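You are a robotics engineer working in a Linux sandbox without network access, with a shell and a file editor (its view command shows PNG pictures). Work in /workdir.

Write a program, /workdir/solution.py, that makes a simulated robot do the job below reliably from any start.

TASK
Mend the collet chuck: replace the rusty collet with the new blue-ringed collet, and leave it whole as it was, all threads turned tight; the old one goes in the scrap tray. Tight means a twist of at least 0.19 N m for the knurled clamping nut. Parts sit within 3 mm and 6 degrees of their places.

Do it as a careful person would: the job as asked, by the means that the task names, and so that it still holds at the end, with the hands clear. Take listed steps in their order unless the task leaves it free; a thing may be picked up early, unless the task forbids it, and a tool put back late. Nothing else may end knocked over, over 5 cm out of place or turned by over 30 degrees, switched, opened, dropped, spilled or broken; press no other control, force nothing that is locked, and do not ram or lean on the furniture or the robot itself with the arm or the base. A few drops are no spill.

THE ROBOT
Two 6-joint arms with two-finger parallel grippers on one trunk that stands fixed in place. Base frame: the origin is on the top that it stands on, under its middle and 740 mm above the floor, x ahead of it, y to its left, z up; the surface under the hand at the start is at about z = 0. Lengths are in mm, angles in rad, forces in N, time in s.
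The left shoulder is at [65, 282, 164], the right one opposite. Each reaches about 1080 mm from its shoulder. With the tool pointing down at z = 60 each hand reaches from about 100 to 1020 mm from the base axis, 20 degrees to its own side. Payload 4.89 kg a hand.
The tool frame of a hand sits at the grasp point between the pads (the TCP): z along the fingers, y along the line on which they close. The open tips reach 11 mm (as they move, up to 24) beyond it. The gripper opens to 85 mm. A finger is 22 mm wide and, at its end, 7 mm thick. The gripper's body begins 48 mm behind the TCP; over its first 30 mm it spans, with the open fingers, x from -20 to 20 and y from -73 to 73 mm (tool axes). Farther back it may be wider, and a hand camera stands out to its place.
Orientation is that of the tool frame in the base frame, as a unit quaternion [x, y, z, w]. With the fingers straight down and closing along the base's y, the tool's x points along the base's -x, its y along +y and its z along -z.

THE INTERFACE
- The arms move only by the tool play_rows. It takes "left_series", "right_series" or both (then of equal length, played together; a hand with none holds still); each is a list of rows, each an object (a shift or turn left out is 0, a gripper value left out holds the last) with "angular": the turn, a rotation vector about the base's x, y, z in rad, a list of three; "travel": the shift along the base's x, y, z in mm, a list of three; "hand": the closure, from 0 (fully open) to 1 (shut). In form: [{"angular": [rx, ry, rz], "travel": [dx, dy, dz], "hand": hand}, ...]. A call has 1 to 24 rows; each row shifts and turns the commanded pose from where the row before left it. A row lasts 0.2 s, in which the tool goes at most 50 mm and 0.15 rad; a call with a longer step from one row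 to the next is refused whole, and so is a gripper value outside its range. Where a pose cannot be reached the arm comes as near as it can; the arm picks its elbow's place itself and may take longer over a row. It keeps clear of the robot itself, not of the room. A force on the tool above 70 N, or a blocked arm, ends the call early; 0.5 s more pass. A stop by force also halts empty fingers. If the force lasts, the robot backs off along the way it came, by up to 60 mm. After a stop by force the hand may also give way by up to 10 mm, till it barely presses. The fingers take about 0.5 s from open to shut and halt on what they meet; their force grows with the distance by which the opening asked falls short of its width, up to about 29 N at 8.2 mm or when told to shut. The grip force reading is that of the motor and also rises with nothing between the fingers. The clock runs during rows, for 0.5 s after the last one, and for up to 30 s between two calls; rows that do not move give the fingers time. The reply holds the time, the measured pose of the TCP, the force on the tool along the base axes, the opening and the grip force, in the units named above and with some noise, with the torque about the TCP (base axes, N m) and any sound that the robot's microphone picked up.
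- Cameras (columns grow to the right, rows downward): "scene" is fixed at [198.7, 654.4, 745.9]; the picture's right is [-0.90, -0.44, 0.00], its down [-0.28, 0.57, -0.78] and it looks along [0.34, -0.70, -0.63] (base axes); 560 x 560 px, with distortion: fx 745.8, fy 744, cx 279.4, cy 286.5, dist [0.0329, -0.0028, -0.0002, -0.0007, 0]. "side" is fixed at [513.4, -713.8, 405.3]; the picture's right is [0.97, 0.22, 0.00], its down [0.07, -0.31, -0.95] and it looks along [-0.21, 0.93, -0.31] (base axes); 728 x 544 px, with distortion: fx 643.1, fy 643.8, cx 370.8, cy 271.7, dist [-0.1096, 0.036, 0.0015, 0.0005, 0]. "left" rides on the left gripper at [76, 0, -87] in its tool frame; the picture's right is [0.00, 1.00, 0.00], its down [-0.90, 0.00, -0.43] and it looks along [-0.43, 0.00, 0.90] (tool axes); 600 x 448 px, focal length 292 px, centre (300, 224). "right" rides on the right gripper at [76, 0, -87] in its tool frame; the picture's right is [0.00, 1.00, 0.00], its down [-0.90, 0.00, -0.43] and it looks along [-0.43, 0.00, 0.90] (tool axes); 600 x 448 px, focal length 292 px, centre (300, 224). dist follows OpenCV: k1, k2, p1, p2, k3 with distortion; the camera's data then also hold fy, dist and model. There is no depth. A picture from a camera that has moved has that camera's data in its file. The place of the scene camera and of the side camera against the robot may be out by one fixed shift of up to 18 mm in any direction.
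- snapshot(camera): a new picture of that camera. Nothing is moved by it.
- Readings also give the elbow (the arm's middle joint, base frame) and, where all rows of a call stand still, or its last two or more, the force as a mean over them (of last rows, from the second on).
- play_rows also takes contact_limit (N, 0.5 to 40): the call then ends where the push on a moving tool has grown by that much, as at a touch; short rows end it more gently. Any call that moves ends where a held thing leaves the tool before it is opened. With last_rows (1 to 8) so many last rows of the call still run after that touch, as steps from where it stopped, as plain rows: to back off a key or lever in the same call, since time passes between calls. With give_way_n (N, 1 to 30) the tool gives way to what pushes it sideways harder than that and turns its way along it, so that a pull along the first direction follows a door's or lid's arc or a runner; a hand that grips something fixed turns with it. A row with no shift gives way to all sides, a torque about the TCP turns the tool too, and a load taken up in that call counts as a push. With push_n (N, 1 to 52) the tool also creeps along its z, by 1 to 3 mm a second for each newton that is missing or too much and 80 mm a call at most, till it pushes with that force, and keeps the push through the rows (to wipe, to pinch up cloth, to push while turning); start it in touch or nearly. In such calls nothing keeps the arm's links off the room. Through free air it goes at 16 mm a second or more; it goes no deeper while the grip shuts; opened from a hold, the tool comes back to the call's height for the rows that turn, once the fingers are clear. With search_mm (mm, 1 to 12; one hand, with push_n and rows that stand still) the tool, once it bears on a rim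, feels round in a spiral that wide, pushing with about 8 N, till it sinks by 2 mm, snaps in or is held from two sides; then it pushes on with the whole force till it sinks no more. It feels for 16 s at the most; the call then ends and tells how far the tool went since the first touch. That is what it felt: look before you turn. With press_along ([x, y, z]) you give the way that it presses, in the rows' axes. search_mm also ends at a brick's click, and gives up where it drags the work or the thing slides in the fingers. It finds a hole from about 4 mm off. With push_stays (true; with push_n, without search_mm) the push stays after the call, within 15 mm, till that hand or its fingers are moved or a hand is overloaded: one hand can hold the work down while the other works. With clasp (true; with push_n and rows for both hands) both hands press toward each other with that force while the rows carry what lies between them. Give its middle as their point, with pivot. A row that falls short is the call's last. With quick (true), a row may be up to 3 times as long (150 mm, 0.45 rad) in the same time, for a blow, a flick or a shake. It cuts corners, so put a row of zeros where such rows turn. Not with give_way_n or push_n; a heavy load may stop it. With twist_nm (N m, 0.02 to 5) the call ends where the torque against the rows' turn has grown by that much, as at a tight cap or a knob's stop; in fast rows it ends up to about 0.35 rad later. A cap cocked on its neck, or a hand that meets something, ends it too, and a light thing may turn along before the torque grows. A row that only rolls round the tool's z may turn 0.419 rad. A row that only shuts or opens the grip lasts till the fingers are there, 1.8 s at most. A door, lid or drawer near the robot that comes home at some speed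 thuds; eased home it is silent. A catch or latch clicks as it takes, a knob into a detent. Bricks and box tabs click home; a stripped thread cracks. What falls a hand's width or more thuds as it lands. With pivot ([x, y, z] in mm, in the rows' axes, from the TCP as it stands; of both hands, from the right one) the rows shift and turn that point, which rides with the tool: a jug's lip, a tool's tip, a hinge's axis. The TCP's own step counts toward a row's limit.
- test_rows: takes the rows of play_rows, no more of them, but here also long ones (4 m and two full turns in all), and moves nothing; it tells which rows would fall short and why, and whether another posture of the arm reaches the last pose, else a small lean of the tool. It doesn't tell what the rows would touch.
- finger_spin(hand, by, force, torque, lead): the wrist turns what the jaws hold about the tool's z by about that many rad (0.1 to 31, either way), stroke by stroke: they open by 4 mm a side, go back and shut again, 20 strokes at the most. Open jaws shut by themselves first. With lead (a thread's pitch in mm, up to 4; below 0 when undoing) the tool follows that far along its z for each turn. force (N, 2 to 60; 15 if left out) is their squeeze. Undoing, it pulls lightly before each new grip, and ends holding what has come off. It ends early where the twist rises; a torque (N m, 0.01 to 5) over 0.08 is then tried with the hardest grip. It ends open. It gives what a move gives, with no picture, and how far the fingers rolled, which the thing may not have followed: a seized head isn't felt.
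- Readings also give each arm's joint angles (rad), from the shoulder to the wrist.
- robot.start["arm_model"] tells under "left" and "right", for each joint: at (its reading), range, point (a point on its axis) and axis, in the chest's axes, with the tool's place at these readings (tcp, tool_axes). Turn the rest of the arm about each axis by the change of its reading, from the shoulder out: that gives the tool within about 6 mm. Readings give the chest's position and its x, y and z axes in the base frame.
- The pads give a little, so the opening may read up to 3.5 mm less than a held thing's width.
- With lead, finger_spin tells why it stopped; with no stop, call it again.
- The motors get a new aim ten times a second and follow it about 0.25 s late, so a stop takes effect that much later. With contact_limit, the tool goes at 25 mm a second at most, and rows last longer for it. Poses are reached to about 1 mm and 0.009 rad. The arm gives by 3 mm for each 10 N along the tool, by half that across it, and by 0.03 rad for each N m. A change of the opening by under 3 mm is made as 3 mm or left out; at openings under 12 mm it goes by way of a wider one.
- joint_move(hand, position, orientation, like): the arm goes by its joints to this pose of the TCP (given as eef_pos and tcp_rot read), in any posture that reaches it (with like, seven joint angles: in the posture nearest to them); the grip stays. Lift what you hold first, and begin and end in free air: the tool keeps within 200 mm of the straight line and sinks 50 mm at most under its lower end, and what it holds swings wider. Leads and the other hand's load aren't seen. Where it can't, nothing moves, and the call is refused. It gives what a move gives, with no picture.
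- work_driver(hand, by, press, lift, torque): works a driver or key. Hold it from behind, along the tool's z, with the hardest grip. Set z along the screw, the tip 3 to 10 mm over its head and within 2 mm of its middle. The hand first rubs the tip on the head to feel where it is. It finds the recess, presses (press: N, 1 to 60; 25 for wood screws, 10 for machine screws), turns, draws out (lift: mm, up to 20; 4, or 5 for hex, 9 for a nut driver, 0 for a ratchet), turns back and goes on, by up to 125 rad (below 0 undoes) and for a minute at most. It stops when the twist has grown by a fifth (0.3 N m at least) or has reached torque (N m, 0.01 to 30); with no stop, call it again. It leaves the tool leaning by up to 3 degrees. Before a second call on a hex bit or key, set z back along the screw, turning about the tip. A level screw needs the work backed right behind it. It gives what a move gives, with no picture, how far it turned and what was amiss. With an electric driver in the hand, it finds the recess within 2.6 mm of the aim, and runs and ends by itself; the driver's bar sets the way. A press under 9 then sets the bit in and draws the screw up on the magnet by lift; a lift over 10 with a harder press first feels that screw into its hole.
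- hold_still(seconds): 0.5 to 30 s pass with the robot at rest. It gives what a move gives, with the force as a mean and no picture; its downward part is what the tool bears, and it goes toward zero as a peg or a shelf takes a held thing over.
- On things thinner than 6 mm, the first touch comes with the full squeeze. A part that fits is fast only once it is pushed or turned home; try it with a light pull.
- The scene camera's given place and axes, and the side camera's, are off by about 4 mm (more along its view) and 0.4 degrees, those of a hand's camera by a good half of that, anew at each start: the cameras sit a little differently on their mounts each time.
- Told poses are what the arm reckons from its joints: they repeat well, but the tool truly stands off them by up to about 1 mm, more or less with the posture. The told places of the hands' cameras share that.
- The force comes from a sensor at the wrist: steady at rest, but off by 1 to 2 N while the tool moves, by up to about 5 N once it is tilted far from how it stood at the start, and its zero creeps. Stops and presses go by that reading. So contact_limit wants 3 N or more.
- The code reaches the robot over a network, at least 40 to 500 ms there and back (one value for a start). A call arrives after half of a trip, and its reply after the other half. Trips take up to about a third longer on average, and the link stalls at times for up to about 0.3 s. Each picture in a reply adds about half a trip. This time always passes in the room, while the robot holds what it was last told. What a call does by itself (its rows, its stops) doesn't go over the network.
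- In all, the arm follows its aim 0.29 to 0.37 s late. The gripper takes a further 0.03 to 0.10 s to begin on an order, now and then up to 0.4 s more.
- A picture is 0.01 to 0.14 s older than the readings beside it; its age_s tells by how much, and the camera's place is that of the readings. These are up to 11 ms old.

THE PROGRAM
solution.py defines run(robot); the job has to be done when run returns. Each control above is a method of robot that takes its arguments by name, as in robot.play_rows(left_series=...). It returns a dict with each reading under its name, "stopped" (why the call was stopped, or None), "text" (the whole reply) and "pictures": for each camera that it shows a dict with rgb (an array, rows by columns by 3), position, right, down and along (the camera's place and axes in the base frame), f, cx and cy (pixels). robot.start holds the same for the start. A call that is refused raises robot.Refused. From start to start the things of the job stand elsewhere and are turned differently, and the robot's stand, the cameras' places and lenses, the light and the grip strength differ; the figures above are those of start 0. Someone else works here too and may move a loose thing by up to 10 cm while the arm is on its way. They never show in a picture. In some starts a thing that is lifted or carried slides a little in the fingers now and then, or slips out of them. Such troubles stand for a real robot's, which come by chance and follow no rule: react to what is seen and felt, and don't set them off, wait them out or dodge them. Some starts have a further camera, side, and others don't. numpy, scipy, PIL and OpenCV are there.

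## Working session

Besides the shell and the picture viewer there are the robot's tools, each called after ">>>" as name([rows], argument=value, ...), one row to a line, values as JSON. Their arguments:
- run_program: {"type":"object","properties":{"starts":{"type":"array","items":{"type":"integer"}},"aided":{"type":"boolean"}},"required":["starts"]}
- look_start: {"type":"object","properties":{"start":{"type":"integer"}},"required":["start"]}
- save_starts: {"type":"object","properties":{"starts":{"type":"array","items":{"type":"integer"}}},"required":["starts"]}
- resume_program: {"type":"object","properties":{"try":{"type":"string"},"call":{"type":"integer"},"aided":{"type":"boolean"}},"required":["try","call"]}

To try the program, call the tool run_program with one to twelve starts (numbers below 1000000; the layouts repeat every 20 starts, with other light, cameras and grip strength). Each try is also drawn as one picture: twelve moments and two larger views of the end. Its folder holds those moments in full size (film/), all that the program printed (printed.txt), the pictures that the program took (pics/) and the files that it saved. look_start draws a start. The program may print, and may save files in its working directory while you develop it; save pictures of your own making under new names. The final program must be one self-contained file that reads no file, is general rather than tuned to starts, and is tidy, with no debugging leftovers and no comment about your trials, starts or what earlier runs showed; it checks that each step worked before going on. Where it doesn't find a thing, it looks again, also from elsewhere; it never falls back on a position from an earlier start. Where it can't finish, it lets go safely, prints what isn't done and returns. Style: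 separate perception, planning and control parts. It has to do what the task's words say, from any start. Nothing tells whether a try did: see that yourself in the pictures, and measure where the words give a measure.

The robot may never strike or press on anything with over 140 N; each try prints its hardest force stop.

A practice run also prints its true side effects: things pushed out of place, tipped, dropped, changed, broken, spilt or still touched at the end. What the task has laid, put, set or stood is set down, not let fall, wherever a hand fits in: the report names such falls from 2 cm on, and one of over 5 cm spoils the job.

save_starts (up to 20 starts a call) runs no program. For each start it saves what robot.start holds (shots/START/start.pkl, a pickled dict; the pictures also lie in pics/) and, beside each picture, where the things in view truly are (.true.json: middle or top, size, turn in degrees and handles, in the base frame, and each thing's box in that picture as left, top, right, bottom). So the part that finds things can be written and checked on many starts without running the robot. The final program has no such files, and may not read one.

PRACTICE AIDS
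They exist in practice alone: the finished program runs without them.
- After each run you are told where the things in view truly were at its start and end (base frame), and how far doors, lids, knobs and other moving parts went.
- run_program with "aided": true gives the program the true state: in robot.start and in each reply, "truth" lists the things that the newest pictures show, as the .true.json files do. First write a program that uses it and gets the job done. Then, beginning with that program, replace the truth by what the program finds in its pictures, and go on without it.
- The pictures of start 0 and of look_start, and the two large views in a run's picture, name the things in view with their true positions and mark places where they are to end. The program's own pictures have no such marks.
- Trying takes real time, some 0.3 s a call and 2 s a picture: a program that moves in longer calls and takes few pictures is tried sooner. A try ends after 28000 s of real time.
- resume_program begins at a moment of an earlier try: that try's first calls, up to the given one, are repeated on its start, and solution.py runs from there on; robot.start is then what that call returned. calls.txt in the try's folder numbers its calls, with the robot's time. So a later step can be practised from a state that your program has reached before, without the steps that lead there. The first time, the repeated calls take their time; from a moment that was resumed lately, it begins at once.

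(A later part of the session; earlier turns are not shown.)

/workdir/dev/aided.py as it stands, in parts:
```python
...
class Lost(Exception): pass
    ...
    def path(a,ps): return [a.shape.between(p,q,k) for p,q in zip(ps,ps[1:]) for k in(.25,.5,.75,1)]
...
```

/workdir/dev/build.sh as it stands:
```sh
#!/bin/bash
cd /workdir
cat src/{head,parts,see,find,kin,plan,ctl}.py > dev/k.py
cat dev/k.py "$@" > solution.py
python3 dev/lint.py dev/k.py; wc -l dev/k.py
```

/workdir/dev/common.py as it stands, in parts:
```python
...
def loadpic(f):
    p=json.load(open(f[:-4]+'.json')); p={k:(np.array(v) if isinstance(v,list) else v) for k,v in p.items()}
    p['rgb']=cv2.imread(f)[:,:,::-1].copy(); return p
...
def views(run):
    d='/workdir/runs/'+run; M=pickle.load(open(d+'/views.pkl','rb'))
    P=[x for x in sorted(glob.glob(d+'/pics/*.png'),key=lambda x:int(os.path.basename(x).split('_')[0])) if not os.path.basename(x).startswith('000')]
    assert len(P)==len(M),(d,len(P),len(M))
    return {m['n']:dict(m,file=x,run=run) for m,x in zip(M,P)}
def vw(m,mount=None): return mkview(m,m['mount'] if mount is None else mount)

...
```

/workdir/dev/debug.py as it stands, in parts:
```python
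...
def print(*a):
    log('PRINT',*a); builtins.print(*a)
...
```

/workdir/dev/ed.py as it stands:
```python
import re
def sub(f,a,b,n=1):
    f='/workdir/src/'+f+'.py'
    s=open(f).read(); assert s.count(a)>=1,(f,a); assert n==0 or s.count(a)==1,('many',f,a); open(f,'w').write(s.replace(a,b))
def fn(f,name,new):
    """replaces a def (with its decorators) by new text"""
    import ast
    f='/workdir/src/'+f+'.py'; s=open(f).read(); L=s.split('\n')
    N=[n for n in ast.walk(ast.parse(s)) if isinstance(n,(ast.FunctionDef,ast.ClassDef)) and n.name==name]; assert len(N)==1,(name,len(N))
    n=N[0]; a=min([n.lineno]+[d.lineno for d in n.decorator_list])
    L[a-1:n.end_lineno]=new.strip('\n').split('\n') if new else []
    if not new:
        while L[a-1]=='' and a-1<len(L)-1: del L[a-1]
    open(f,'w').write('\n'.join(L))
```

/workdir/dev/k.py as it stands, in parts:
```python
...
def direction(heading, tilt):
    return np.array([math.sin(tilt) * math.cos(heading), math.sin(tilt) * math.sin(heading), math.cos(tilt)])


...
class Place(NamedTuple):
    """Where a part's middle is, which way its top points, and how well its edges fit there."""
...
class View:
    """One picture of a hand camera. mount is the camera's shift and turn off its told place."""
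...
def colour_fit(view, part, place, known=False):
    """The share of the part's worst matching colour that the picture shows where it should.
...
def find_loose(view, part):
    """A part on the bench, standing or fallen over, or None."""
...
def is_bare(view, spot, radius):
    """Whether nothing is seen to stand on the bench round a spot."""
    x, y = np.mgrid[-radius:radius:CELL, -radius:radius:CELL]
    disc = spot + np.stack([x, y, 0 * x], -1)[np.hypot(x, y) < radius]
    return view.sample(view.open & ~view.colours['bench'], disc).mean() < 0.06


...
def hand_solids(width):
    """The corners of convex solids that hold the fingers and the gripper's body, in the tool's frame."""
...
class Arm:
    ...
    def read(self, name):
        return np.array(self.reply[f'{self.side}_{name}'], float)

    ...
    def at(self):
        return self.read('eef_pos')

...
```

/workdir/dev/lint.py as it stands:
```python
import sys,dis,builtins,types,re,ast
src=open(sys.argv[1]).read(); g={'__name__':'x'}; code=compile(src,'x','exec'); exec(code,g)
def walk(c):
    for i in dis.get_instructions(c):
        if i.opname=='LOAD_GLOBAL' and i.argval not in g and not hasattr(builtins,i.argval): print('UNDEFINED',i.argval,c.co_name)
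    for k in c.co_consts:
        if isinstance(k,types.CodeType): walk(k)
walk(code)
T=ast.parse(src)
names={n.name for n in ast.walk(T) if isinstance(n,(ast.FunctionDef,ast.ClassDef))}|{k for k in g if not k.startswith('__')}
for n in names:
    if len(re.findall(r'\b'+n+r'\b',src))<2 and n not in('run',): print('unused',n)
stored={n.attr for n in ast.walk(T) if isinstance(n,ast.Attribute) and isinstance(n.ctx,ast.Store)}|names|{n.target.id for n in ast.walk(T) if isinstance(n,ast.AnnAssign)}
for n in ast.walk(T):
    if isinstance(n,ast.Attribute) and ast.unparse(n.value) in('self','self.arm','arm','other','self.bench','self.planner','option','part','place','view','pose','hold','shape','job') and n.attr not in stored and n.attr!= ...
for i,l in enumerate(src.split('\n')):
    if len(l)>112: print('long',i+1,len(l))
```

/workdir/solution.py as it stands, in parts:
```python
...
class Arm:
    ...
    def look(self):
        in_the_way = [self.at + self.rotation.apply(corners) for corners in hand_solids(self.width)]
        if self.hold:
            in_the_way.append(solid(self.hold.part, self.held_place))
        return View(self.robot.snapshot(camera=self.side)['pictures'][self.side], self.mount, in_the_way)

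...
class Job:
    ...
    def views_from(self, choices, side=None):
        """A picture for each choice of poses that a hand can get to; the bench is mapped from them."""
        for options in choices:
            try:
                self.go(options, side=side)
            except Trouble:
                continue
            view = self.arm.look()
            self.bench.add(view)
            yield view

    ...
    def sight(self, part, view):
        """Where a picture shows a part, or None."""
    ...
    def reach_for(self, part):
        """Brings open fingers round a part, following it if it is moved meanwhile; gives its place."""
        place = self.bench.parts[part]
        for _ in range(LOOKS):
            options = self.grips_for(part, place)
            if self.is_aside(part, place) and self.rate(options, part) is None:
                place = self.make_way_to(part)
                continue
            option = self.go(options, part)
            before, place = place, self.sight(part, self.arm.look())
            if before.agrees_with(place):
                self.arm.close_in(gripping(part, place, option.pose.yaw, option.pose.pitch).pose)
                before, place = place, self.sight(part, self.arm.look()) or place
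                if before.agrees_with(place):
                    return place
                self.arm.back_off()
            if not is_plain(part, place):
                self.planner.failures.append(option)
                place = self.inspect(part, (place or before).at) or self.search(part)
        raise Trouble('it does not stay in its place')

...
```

```bash
cd /workdir; cp dev/final_045.py solution.py; cat src/see.py src/find.py; cat dev/common.py
```

```text
# ======================================================================
# Perception
# ======================================================================

DIRECTIONS = [direction(2.4 * i, math.acos(1 - (i + 0.5) / 150)) for i in range(300)]   # spread evenly


class View:
    """One picture of a hand camera. mount is the camera's shift and turn off its told place."""

    def __init__(self, picture, mount, in_the_way):
        self.rgb = np.ascontiguousarray(picture['rgb'], np.uint8)
        self.focal = picture['f']
        self.centre = np.array([picture['cx'], picture['cy']]) - 0.5
        self.told_eye = np.array(picture['position'], float)
        self.told_axes = np.array([picture[k] for k in ('right', 'down', 'along')], float)
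        self.remount(mount)
        self.open = ~self.covered_by(in_the_way, 12)

    def remount(self, mount):
        self.eye = self.told_eye + mount[:3] @ self.told_axes
        self.axes = Rotation.from_rotvec(mount[3:]).as_matrix() @ self.told_axes

    def project(self, points):
        local = (points - self.eye) @ self.axes.T
        return local[..., :2] / np.maximum(local[..., 2:], 2.0) * self.focal + self.centre

    def across(self, at):
        """Two directions square to the line of sight to a point."""
        ray = unit(at - self.eye)
        side = unit(np.cross(self.axes[1], ray))
        return np.array([side, np.cross(ray, side)])

    def sample(self, image, points):
        """What an image of this view holds at points in the room; zero outside of it."""
        pixels = self.project(points).astype(np.float32)
        values = cv2.remap(np.asarray(image, np.float32), pixels.reshape(-1, *pixels.shape[-2:]),
                           None, cv2.INTER_LINEAR)
        return values.reshape(points.shape[:-1] + image.shape[2:])

    def covered_by(self, solids, margin):
        """The pixels that convex solids, each given by its corners, take up."""
        mask = np.zeros(self.rgb.shape[:2], np.uint8)
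        for corners in solids:
            hull = cv2.convexHull(np.clip(self.project(corners), -9000, 9000).astype(np.int32))
            cv2.fillConvexPoly(mask, hull, 1)
            cv2.polylines(mask, [hull], True, 1, 2 * margin + 1)
        return mask > 0

    @cached_property
    def edges(self):
        """Edge strength against its surroundings, as a vector at twice the edge's angle."""
        image = cv2.GaussianBlur(self.rgb.astype(np.float32), (0, 0), 0.9)
        gy, gx = np.gradient(image, axis=(0, 1)) / (cv2.GaussianBlur(image, (0, 0), 5) + 25)
        xx, yy, xy = (gx * gx).sum(2), (gy * gy).sum(2), (gx * gy).sum(2)
        strength = np.sqrt(xx + yy) + 1e-6
        scale = strength * (cv2.GaussianBlur(cv2.dilate(strength, np.ones((5, 5))), (0, 0), 2) + 0.03)
        return np.dstack([xx - yy, 2 * xy]) / scale[..., None]

    @cached_property
    def colours(self):
        """A mask for each colour name, judged against the bench top."""
        image = cv2.GaussianBlur(self.rgb.astype(np.float32), (0, 0), 0.8)
        hue, sat, val = cv2.split(cv2.cvtColor(image, cv2.COLOR_RGB2HSV))
        bluish = (abs(hue - 212) < 25) & (sat > 0.2) & self.open
        if bluish.sum() < 2000:
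            bluish = self.open
        bench_hue, bench_sat, bench_val = (np.median(c[bluish]) for c in (hue, sat, val))
        warm = (hue + 180) % 360 - 180
        return {
            'bench': ((abs(hue - bench_hue) < 14) & (sat > 0.62 * bench_sat)
                      & (sat < bench_sat + 0.2) & (val > 0.36 * bench_val)),
            'blue': (abs(hue - bench_hue - 8) < 16) & (sat > bench_sat + 0.13) & (val > 0.25 * bench_val),
            'red': (abs(warm + 1) < 13) & (sat > 0.42) & (val > 30),
            'rust': (abs(warm - 21) < 12) & (sat > 0.33) & (val > 20),
            'brass': (abs(warm - 48) < 16) & (sat > np.where(val > 240, 0.2, 0.4)) & (val > 0.3 * bench_val),
            'black': ((sat < 0.3) & (val < 0.8 * bench_val)) | (val < 0.4 * bench_val),
            'steel': (sat < max(0.8 * bench_sat, 0.3)) & (val > 0.2 * bench_val),
        }


def spokes(place, eye, angles):
    """Unit vectors across a part's axis, at angles from the side that faces the eye."""
    side = unit(np.cross(place.axis, eye - place.at) + 1e-6)
    angles = np.asarray(angles)[:, None]
    return np.cos(angles) * np.cross(side, place.axis) + np.sin(angles) * side


def faces(part, place, eye, out):
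    """For each face of a part: its two rims along the spokes, and where the eye sees it."""
    for (r0, z0), (r1, z1) in zip(part.profile, part.profile[1:]):
        first, second = (place.at + r * out + z * place.axis for r, z in ((r0, z0), (r1, z1)))
        normals = unit((z1 - z0) * out - (r1 - r0) * place.axis)
        yield first, second, (normals * unit(eye - first)).sum(1)


def solid(part, place):
    """Points whose hull is the part."""
    out = spokes(place, place.at + 1.0, ROUND[::3])
    return np.vstack([place.at + r * out + z * place.axis for r, z in part.profile])


def outline(part, place, eye):
    """Points on the edges of a part that the eye sees, with their directions."""
    out = spokes(place, eye, ROUND)
    around = np.cross(place.axis, out)
    facing = [f for _, _, f in faces(part, place, eye, out)]
    points, directions = [], []
    for i, (r, z) in enumerate(part.profile):
        seen = np.max(facing[max(i - 1, 0):i + 1], axis=0) > 0.05
        points.append(place.at + r * out[seen] + z * place.axis)
        directions.append(around[seen])
    height = (eye - place.at) @ place.axis
    if part.lip and height > part.half:
        bore, top = part.profile[-1][0], place.at + part.half * place.axis
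        deep = top + bore * out - part.lip * place.axis
        through = deep + (eye - deep) * part.lip / (height - part.half + part.lip)
        seen = np.linalg.norm(through - top, axis=1) < bore - 1
        points.append(deep[seen])
        directions.append(around[seen])
    distance = np.linalg.norm(np.cross(eye - place.at, place.axis)) + 1e-6
    for (r0, z0), (r1, z1) in zip(part.profile, part.profile[1:]):
        if z1 - z0 < 4:
            continue
        cosine = (r0 + (r1 - r0) * (height - z0) / (z1 - z0)) / distance
        if abs(cosine) < 0.9:
            count = int((z1 - z0) / 2 * distance / math.hypot(distance, height)) + 1
            for spoke in spokes(place, eye, [math.acos(cosine), -math.acos(cosine)]):
                run = (r1 - r0) * spoke + (z1 - z0) * place.axis
                shares = (np.arange(count)[:, None] + 0.5) / count
                points.append(place.at + r0 * spoke + z0 * place.axis + shares * run)
                directions.append(np.tile(unit(run), (count, 1)))
    return np.vstack(points), np.vstack(directions)


def edge_fit(view, part, place, shifts=np.zeros((1, 3))):
    """How well the picture's edges follow the part's outline, for each shift of it."""
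    points, directions = outline(part, place, view.eye)
    dx, dy = unit(view.project(points + 0.1 * directions) - view.project(points)).T
    wanted = np.stack([dy * dy - dx * dx, -2 * dx * dy], axis=1)
    return (view.sample(view.edges, points + shifts[:, None]) * wanted).sum(2).mean(1)


def colour_fit(view, part, place, known=False):
    """The share of the part's worst matching colour that the picture shows where it should.

    Unless the part is known to be there, its marking has to face the camera.
    """
    hits = {}
    out = spokes(place, view.eye, ROUND)
    for colour, (first, second, facing) in zip(part.colours, faces(part, place, view.eye, out)):
        if colour and facing.max() > 0.15:
            weights = np.maximum(facing - 0.1, 0)
            shown = view.sample(view.colours[colour], (first + second) / 2)
            hits[colour] = hits.get(colour, 0) + np.array([shown @ weights, weights.sum()])
    if not known and part.marking not in hits:
        return 0.0
    return min((shown / whole for shown, whole in hits.values()), default=0.0)


def scan(view, part, place, span, step, plane=LEVEL):
    """The best of a part's places on a grid in a plane."""
    steps = np.arange(-span, span + step / 2, step)
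    shifts = np.stack(np.meshgrid(steps, steps), -1).reshape(-1, 2) @ plane
    fits = edge_fit(view, part, place, shifts)
    return Place(place.at + shifts[fits.argmax()], place.axis, fits.max())


def refine(views, part, place, shifts=LEVEL, turns=()):
    """The nearest best place of a part that may shift along and turn about these directions."""
    shifts, turns = np.reshape(shifts, (-1, 3)), np.reshape(turns, (-1, 3))
    count = len(shifts) + len(turns)

    def placed(v):
        axis = Rotation.from_rotvec(0.05 * v[len(shifts):] @ turns).apply(place.axis)
        return Place(place.at + v[:len(shifts)] @ shifts + 0.7 * part.half * (place.axis - axis), axis)

    best = minimize(lambda v: -np.mean([edge_fit(view, part, placed(v)) for view in views]),
                    np.zeros(count), method='Nelder-Mead',
                    options={'initial_simplex': 0.6 * np.eye(count + 1, count, -1),
                             'xatol': 0.03, 'fatol': 1e-3, 'maxfev': 70 * count})
    return placed(best.x)._replace(fit=-best.fun)


def hot_spots(view, mask, z, radius, count):
    """Points at height z round which a mask is dense, those that stand alone first."""
    grid = level_grid(z)
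    seen = view.sample(mask & view.open, grid)
    inner = ndimage.gaussian_filter(seen, 0.55 * radius / CELL)
    alone = inner - 0.7 * ndimage.gaussian_filter(seen, 1.4 * radius / CELL)
    peaks = (alone == ndimage.maximum_filter(alone, int(1.5 * radius / CELL))) & (inner > 0.025)
    return list(grid[peaks][np.argsort(-alone[peaks])[:count]])


def level_grid(z):
    xs, ys = (np.arange(low, high, CELL) for low, high in BENCH)
    return np.stack(np.broadcast_arrays(xs[:, None], ys, float(z)), -1)


def is_plain(part, place):
    """Whether a part's edges fit at a place so well that no further look is needed."""
    return place is not None and place.fit > part.fit + 0.12


def convincing(view, part, place, known=False):
    """Whether edges and colours say that the part is there; plain edges need less of the colour."""
    needed = 0.2 if is_plain(part, place) else 0.45
    return place.fit > part.fit and colour_fit(view, part, place, known) > needed


def find_chuck(view):
    """The place of the nut that stands over a round flange, or None."""
    found = []
    for mask in (view.colours['black'], view.colours['brass'], ~view.colours['bench']):
        for seed in hot_spots(view, mask, SEAT[NUT], NUT.radius, 5):
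            nut = scan(view, NUT, Place(seed), 42, 1.2)
            flange = scan(view, FLANGE, Place(point(nut.at, SEAT[FLANGE])), 2, 0.5)
            if nut.fit > NUT.fit and flange.fit > 0.27:
                found.append(nut._replace(fit=nut.fit + flange.fit))
    return max(found, key=lambda p: p.fit, default=None)


def calibrate(views, chuck):
    """A camera's mount error and the chuck's axis, from views of the shut chuck from all round."""
    marks = []
    for view in views:
        nut = refine([view], NUT, scan(view, NUT, Place(point(chuck, SEAT[NUT])), 16, 0.5), np.eye(3))
        if not convincing(view, NUT, nut):
            continue
        below = Place(nut.at + (SEAT[FLANGE] - SEAT[NUT]) * UP)
        flange = refine([view], FLANGE, scan(view, FLANGE, below, 2.5, 0.5))
        marks.append((view, view.project(np.array([nut.at, flange.at])),
                      np.linalg.norm(nut.at - view.eye)))
    if len(marks) < 3:
        return None

    def misses(v):
        axis = np.array([point(v[6:8], SEAT[NUT]), point(v[6:8], SEAT[FLANGE] + v[8])])
        errors = [v[:3] / 3.0, v[3:6] / 0.005, v[8:]]
        for view, pixels, distance in marks:
            view.remount(v[:6])
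            errors.append(((view.project(axis) - pixels) / [[0.4], [0.8]]).ravel())
            errors.append([(np.linalg.norm(axis[0] - view.eye) - distance) / 1.2])
        return np.concatenate(errors)

    best = least_squares(misses, np.r_[np.zeros(6), chuck[:2], 0], loss='soft_l1', x_scale='jac')
    return (best.x[:6], best.x[6:8]) if np.sqrt(np.mean(best.fun ** 2)) < 2.5 else None


def find_on_chuck(view, part, chuck):
    """A part on the chuck's axis, with its height and lean, or None."""
    seat = Place(point(chuck, SEAT[part]))
    plane = np.array([UP, unit(np.cross(UP, view.eye - seat.at)) / 4])
    place = refine([view], part, scan(view, part, seat, 8, 0.5, plane), plane, LEVEL)
    return place if convincing(view, part, place) else None


def resting_places(part, foot, fallen=True):
    """The ways a part can rest on a level surface: upright, and if fallen, upside down or lying."""
    axes = [UP]
    if fallen:
        axes += [-UP] + [direction(heading, part.lying) for heading in ROUND[::2]]
    return [Place(foot - solid(part, Place(np.zeros(3), axis))[:, 2].min() * UP, axis) for axis in axes]


def shapes_like(view, part, fallen=False):
    """Places on the bench whose edges fit a part, whatever their colour; upright unless fallen."""
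    seeds = hot_spots(view, view.colours[part.marking], part.half, part.radius, 5)
    seeds += hot_spots(view, ~view.colours['bench'], part.half, part.radius, 6)
    found = []
    for seed in seeds:
        places = [scan(view, part, guess, part.radius + 4, 1.0)
                  for guess in resting_places(part, point(seed, 0), fallen)]
        for place in sorted(places, key=lambda p: -p.fit)[:4]:
            if place.fit > 0.65 * part.fit:
                lying = abs(place.axis[2]) < 0.5
                found.append(refine([view], part, place, turns=[UP] if lying else ()))
    return [p for p in found if p.fit > part.fit and on_bench(view, part, p)]


def likely_spots(view, part, fallen):
    """Where a part might be, the likeliest first; a fallen one may show by its colour alone."""
    shapes = sorted(shapes_like(view, part, fallen), key=lambda p: -p.fit - colour_fit(view, part, p))
    if not fallen:
        return [place.at for place in shapes]
    coloured = hot_spots(view, view.colours[part.marking], part.half, part.radius, 6)
    return ([place.at for place in shapes if colour_fit(view, part, place) > 0.15]
            + [spot for spot in coloured if on_bench(view, part, Place(spot))])


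def find_loose(view, part):
    """A part on the bench, standing or fallen over, or None."""
    best = None
    for fallen in (False, True):
        if best is None or best.fit < part.fit + 0.14:
            found = [p for p in shapes_like(view, part, fallen) if convincing(view, part, p)]
            best = max(found, key=lambda p: p.fit + 0.03 * p.axis[2], default=None)
    return best


def find_leaning(views, part, spot):
    """A part near a spot, at any height and in any attitude, from views from several sides."""
    x, y, z = np.mgrid[-130:131:4.0, -130:131:4.0, 6:115:4.0]
    cells = np.stack([spot[0] + x, spot[1] + y, z], -1)
    votes = 0.0
    for view in views:
        blur = 0.6 * part.radius * view.focal / np.linalg.norm(view.eye - point(spot, 30))
        marked = (view.colours[part.marking] & view.open).astype(np.float32)
        votes += np.sqrt(view.sample(cv2.GaussianBlur(marked, (0, 0), blur), cells))
    found = []
    for _ in range(2):
        seed = cells.reshape(-1, 3)[votes.argmax()]
        votes *= np.linalg.norm(cells - seed, axis=-1) > 50
        guesses = [[scan(view, part, Place(seed, axis), part.half + 4, 1.0, view.across(seed))
                    for view in views] for axis in DIRECTIONS]
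        for places in sorted(guesses, key=lambda places: -sum(p.fit for p in places))[:4]:
            pair, places = zip(*sorted(zip(views, places), key=lambda seen: -seen[1].fit)[:2])
            planes = [view.across(place.at) for view, place in zip(pair, places)]
            offsets = [plane @ place.at for plane, place in zip(planes, places)]
            middle = np.linalg.lstsq(np.vstack(planes), np.concatenate(offsets), rcond=None)[0]
            place = refine(pair, part, Place(middle, places[0].axis), np.eye(3), np.eye(3))
            if all(convincing(view, part, place) for view in pair):
                found.append(place)
    return max(found, key=lambda p: p.fit, default=None)


def find_again(view, part, last):
    """A part that still rests as it was last seen to, or None."""
    place = refine([view], part, scan(view, part, last, 5, 0.5), LEVEL, np.eye(3))
    return place if convincing(view, part, place, known=is_plain(part, place)) else None


def ring_top(view, place, before):
    """Which way the ring's top points: away from its groove, or as before if no face shows well."""
    facing = place.axis @ unit(view.eye - place.at)
    if abs(facing) < 0.62:
        return place.axis * math.copysign(1, place.axis @ before)
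    near = place.axis * math.copysign(1, facing)
    radii = GROOVE[0] + np.arange(-3, 3.1, 0.5)
    face = place.at + GROOVE[1] * near + radii[:, None, None] * spokes(place, view.eye, ROUND)
    image = cv2.GaussianBlur(view.rgb.astype(np.float32), (0, 0), 0.5)
    light = ndimage.uniform_filter1d(np.log(view.sample(image, face).mean(-1) + 10), 3, mode='wrap')
    dips = (np.minimum(light[:-6], light[6:]) - light[3:-3]).max(0)
    return -near if np.percentile(dips, 75) > 0.045 else near


def on_bench(view, part, place):
    """Whether bench top shows round a part, as it doesn't round a printed picture of it."""
    body = [solid(part, place)]
    border = view.covered_by(body, 12) & ~view.covered_by(body, 4) & view.open
    return border.any() and view.colours['bench'][border].mean() > 0.3


def bare_bench(view):
    """The pixels that show bench top: its colour in wide stretches, unlike printed patches."""
    colour = cv2.medianBlur((view.colours['bench'] & view.open).astype(np.uint8), 5)
    labels, _ = ndimage.label(ndimage.binary_opening(colour, iterations=2))
    sizes = np.bincount(labels.ravel())
    sizes[0] = 0
    return (sizes > sizes.max() / 3)[labels]


def find_held(view, part, expected, across):
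    """A part between the fingers: it may have slid, and swung about their closing line."""
    def merit(place):
        return place.fit - 0.008 * expected.change_to(place)

    ray = unit(expected.at + part.half * expected.axis - view.eye)
    shifts = np.array([side * across + slide * np.cross(ray, across)
                       for side in np.arange(-1.5, 1.6, 0.5) for slide in np.arange(-10, 10.1, 0.5)])
    places = []
    for depth, swing in itertools.product(np.arange(-6, 13, 2), np.linspace(-0.4, 0.4, 9)):
        guess = Place(expected.at + depth * ray, Rotation.from_rotvec(swing * across).apply(expected.axis))
        fits = edge_fit(view, part, guess, shifts)
        places.append(Place(guess.at + shifts[fits.argmax()], guess.axis, fits.max()))
    freedom = [2 * ray, across / 2, np.cross(ray, across) / 2]
    best = max((refine([view], part, place, freedom, [across]) for place in sorted(places, key=merit)[-4:]),
               key=merit)
    return best if is_plain(part, best) and convincing(view, part, best) else None


def depth_in_tray(tray, points):
    """How far points lie within the tray's outline; below 0 outside of it."""
    along, across = (abs((points - tray.at) @ way) for way in (tray.axis, np.cross(UP, tray.axis)))
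    return np.minimum(TRAY_SIZE[0] / 2 - along, TRAY_SIZE[1] / 2 - across)


def find_tray(view):
    """The red tray, with its length as its axis and the share of it that is seen as its fit, or None."""
    red = cv2.morphologyEx((view.colours['red'] & view.open).astype(np.uint8),
                           cv2.MORPH_OPEN, np.ones((3, 3)))
    shapes = cv2.findContours(red, cv2.RETR_EXTERNAL, cv2.CHAIN_APPROX_SIMPLE)[0]
    if not shapes:
        return None
    filled = cv2.fillConvexPoly(np.zeros_like(red), cv2.convexHull(max(shapes, key=cv2.contourArea)), 1)
    votes = np.where(filled, 1.0, -1.0) * view.open
    floor, rim = (view.sample(votes, level_grid(z)) for z in (2, TRAY_SIZE[2]))
    under = np.where(np.minimum(floor, rim) < 0, np.minimum(floor, rim), np.maximum(floor, rim))
    patch = np.stack(np.mgrid[-32:33, -32:33], -1) * CELL @ LEVEL
    found = []
    for turn in np.arange(0, math.pi, 0.07):
        axis = direction(turn, math.pi / 2)
        shape = np.clip(depth_in_tray(Place(np.zeros(3), axis), patch) / CELL + 0.5, 0, 1)
        fits = cv2.filter2D(under, -1, shape / shape.sum(), borderType=cv2.BORDER_CONSTANT)
        found.append(Place(level_grid(TRAY_FLOOR).reshape(-1, 3)[fits.argmax()], axis, fits.max()))
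    best = max(found, key=lambda p: p.fit)
    return best if best.fit > 0.15 else None


def find_in_tray(view, part, tray):
    """A part that stands or lies in the tray, or None."""
    found = []
    for guess in resting_places(part, tray.at):
        place = refine([view], part, scan(view, part, guess, 54, 1.0))
        if convincing(view, part, place):
            found.append(place)
            if is_plain(part, place):
                break
    return max(found, key=lambda p: p.fit, default=None)


def is_bare(view, spot, radius):
    """Whether nothing is seen to stand on the bench round a spot."""
    x, y = np.mgrid[-radius:radius:CELL, -radius:radius:CELL]
    disc = spot + np.stack([x, y, 0 * x], -1)[np.hypot(x, y) < radius]
    return view.sample(view.open & ~view.colours['bench'], disc).mean() < 0.06


import json,pickle,glob,numpy as np
def load(s):
    d=pickle.load(open(f'/workdir/shots/{s}/start.pkl','rb'))
    T={}
    for f in sorted(glob.glob(f'/workdir/shots/{s}/pics/*.true.json')):
        cam=f.split('_')[-1].split('.')[0]
        for t in json.load(open(f))['things']:
            if 'centre' in t:
                T.setdefault(t['name'],dict(t,cams=[]))
                if 'box' in t: T[t['name']]['cams'].append(cam)
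    return d,T
import cv2
def proj(p,X):
    R=np.array([p['right'],p['down'],p['along']]); Xc=(np.atleast_2d(X)-p['position'])@R.T
    K=np.array([[p['f'],0,p['cx']],[0,p.get('fy',p['f']),p['cy']],[0,0,1]])
    uv=cv2.projectPoints(Xc.astype(float),np.zeros(3),np.zeros(3),K,np.array(p.get('dist',np.zeros(5)),float))[0][:,0]
    uv[(Xc[:,2]<10)|(np.hypot(Xc[:,0],Xc[:,1])>1.3*Xc[:,2])]=-99
    return uv
import os
def loadpic(f):
    p=json.load(open(f[:-4]+'.json')); p={k:(np.array(v) if isinstance(v,list) else v) for k,v in p.items()}
    p['rgb']=cv2.imread(f)[:,:,::-1].copy(); return p
def dataset(pat='runs/0*'):
    out=[]
    for f in sorted(glob.glob('/workdir/'+pat+'/meta.pkl')):
        d=os.path.dirname(f); M=pickle.load(open(f,'rb'))
        P=[x for x in sorted(glob.glob(d+'/pics/*.png')) if not os.path.basename(x).startswith('000')]
        assert len(P)==len(M),(d,len(P),len(M))
        for m,x in zip(M,P): out.append(dict(m,file=x,run=os.path.basename(d)))
    return out
def mkview(m,mount=np.zeros(6)):
    import k
    return k.View(loadpic(m['file']),mount,[m['at']+k.Rotation.from_quat(m['quat']).apply(c) for c in k.hand_solids(m['w'])])
def draw(v,items,crop=None,sc=3):
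    import k
    im=cv2.resize(v.rgb[:,:,::-1],None,fx=sc,fy=sc,interpolation=cv2.INTER_CUBIC)
    for part,pl in items:
        for u in v.project(k.outline(part,pl,v.eye)[0]): cv2.circle(im,tuple(np.round((u+.5)*sc-.5).astype(int).tolist()),1,(255,0,255),-1)
    if crop:
        c=np.round(v.project(items[0][1].at)*sc).astype(int); im=cv2.copyMakeBorder(im,crop,crop,crop,crop,0)[max(0,c[1]):,max(0,c[0]):][:2*crop,:2*crop]
        im=cv2.copyMakeBorder(im,0,2*crop-im.shape[0],0,2*crop-im.shape[1],0)
    return im

def views(run):
    d='/workdir/runs/'+run; M=pickle.load(open(d+'/views.pkl','rb'))
    P=[x for x in sorted(glob.glob(d+'/pics/*.png'),key=lambda x:int(os.path.basename(x).split('_')[0])) if not os.path.basename(x).startswith('000')]
    assert len(P)==len(M),(d,len(P),len(M))
    return {m['n']:dict(m,file=x,run=run) for m,x in zip(M,P)}
def vw(m,mount=None): return mkview(m,m['mount'] if mount is None else mount)

def tplace(m,key):
    import k
    for t in m.get('truth',[]):
        if key in t['name']: return t
def crop(v,at,mm=40,size=200):
    c=v.project(np.array(at,float)); r=mm*v.focal/((np.array(at)-v.eye)@v.axes[2]); s=size/(2*r)
    M=np.array([[s,0,size/2-s*c[0]],[0,s,size/2-s*c[1]]])
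    return cv2.warpAffine(v.rgb[:,:,::-1],M,(size,size),flags=cv2.INTER_CUBIC),M
def sheet(ims,cols,out):
    while len(ims)%cols: ims.append(np.zeros_like(ims[0]))
    cv2.imwrite(out,np.vstack([np.hstack(ims[i:i+cols]) for i in range(0,len(ims),cols)]))
```

```bash
cd /workdir/dev; cat > t50.py <<'EOF'
import re,k,glob,os,numpy as np
from common import *
from multiprocessing import Pool
P={p.name:p for p in (k.NEW,k.OLD,k.RING,k.NUT)}
pat=re.compile(r'\s+find_\w+ (new collet|rusty collet|thrust ring|nut) (None|(\[.*?\]) tilt ([\d.]+)(?: hd (-?[\d.]+))? fit ([\d.]+))')
def one(d):
    run=os.path.basename(d); out=[]
    try: V=views(run)
    except Exception as e: return out
    L=open(d+'/log.txt').read().split('\n'); last=None
    for i,l in enumerate(L):
        m=pat.match(l)
        if m and m[2]!='None': last=(P[m[1]],k.Place(np.array(eval(m[3])),k.direction(float(m[5] or 0),float(m[4])),float(m[6])))
        if 'reach_for/close_in' in l and i+1<len(L) and 'LOOK' in L[i+1] and last:
            n=int(L[i+1].split()[0]); seen=False; j=i+2
            while j<len(L) and L[j].startswith('   '):
                mm=pat.match(L[j]); seen|=bool(mm and mm[2]!='None'); j+=1
            if n not in V: continue
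            v=vw(V[n]); part,pl=last
            out.append((run,n,part.name,seen,round(float(k.colour_fit(v,part,pl,True)),2),bool(k.is_bare(v,pl.at,part.radius)),round(pl.tilt,2),round(pl.at[2]),os.path.basename(V[n]['file'])))
    return out
if __name__=='__main__':
    R=sum(Pool().map(one,sorted(os.path.dirname(f) for f in glob.glob('/workdir/runs/*/views.pkl'))),[])
    print(len(R),'unseen',sum(not r[3] for r in R))
    for n in P: 
        c=[r[4] for r in R if r[2]==n and r[3]]; print(n,len(c),np.percentile(c,[0,2,10,50]))
    for r in R:
        if not r[3] or r[4]<0.25 or r[5]: print(r)
EOF
python3 t50.py
```

```text
881 unseen 5
new collet 125 [0.   0.   0.98 1.  ]
rusty collet 126 [0.   0.68 0.94 0.96]
thrust ring 415 [0.34 0.73 0.92 0.98]
nut 210 [0.45   0.6618 0.84   1.    ]
('015_start3', 129, 'new collet', True, 0.0, True, 0.0, 22, '153_left.png')
('015_start8', 128, 'new collet', True, 0.0, True, 0.0, 22, '151_left.png')
('017_start11', 170, 'thrust ring', False, 0.93, False, 0.0, 5, '198_left.png')
('019_start6', 175, 'new collet', False, 1.0, False, 3.12, 22, '204_right.png')
('019_start6', 492, 'new collet', True, 0.0, True, 0.0, 22, '541_right.png')
('020_start30', 139, 'new collet', True, 0.0, True, 0.0, 22, '168_right.png')
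('021_start8', 123, 'rusty collet', False, 0.97, False, 0.0, 26, '147_left.png')
('022_start0', 117, 'nut', False, 0.52, False, 3.11, 19, '143_right.png')
('023_start34', 127, 'new collet', True, 0.0, True, 0.0, 22, '150_left.png')
('029_start53', 148, 'new collet', False, 0.0, True, 0.0, 22, '174_left.png')
('034_start113', 126, 'rusty collet', True, 0.0, True, 0.0, 26, '150_left.png')
('034_start44', 133, 'rusty collet', True, 0.0, True, 0.0, 26, '161_left.png')
```

```bash
cd /workdir/dev; python3 - <<'EOF'
from ed import *
sub('find','''def ring_top(view''','''def find_by_colour(view, part, last):
    """A part's last place if its colours still show there, or None."""
    return last if colour_fit(view, part, last, known=True) > 0.3 else None


def ring_top(view''')
sub('ctl','''                before, place = place, self.sight(part, self.arm.look()) or place
''','''                view = self.arm.look()
                before, place = place, self.sight(part, view) or find_by_colour(view, part, place)
''')
EOF
cd ..; dev/build.sh; diff dev/final_045.py solution.py
```

```text
ATTR? sum 527
1720 dev/k.py
450a451,455
> def find_by_colour(view, part, last):
>     """A part's last place if its colours still show there, or None."""
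>     return last if colour_fit(view, part, last, known=True) > 0.3 else None
> 
> 
1558c1563,1564
<                 before, place = place, self.sight(part, self.arm.look()) or place
---
>                 view = self.arm.look()
>                 before, place = place, self.sight(part, view) or find_by_colour(view, part, place)
```

>>> run_program(starts=[137])

```text
start 137: the program ran to its end; ended at 583 s after 201 calls; force stops 0; side effects: none; picture: runs/047_start137/film.png
truly, at the start (base frame, mm): new blue-ringed collet middle [232.0, -218.0, 22.0], turned -61.0 degrees; brass thrust ring middle [270.0, -100.0, 94.0], turned -90.0 degrees; knurled clamping nut middle [270.0, -100.0, 85.0], turned -90.0 degrees; rusty collet middle [270.0, -100.0, 69.0], turned -90.0 degrees; scrap tray top [293.0, -408.0, 4.0], turned -76.0 degrees; leaflet middle [502.0, -61.0, 133.0], turned -86.0 degrees; new green-ringed collet middle [290.0, 86.0, 27.0], turned -90.0 degrees; scrap tray middle [293.0, -408.0, 15.0], turned -76.0 degrees
truly, at the end (base frame, mm): new blue-ringed collet middle [270.0, -100.0, 69.0], turned -60.0 degrees; brass thrust ring middle [270.0, -100.0, 94.0], turned -43.0 degrees; knurled clamping nut middle [270.0, -100.0, 85.0], turned 3.0 degrees; rusty collet middle [293.0, -409.0, 26.0], turned -112.0 degrees; scrap tray top [293.0, -408.0, 4.0], turned -76.0 degrees; new yellow-ringed collet middle [290.0, 214.0, 27.0], turned -90.0 degrees; leaflet middle [502.0, -61.0, 133.0], turned -86.0 degrees; new green-ringed collet middle [290.0, 86.0, 27.0], turned -90.0 degrees
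Done: find the chuck, the scrap tray and the new collet.
Done: take off the nut.
Done: take off the thrust ring.
Done: put the rusty collet in the tray.
Done: put in the new collet.
Done: put on the thrust ring.
Done: put on the nut and tighten it.
The nut bore a twist of 0.49 N m.
```

```bash
cd /workdir/dev; python3 - <<'EOF'
import k,numpy as np
from common import *
def view(f):
    p=loadpic('/workdir/runs/045_start137/pics/'+f)
    A=np.array([p['right'],p['down'],p['along']]); T=np.array([[0,1,0],[-.9,0,-.43],[-.43,0,.9]])
    R=k.Rotation.from_matrix(A.T@T); at=p['position']-R.apply([76,0,-87])
    return k.View(p,np.zeros(6),[at+R.apply(c) for c in k.hand_solids(62)])
for a,b in (('176_left.png','178_left.png'),('189_left.png','191_left.png')):
    pl=k.find_loose(view(a),k.RING); v=view(b)
    print(b,pl.at.round(1),'colour',round(k.colour_fit(v,k.RING,pl,True),2),'->',k.find_by_colour(v,k.RING,pl) is not None)
EOF
```

```text
178_left.png [171.3  45.9   4.7] colour 0.0 -> False
191_left.png [155.5 -10.1   4.7] colour 1.0 -> True
```

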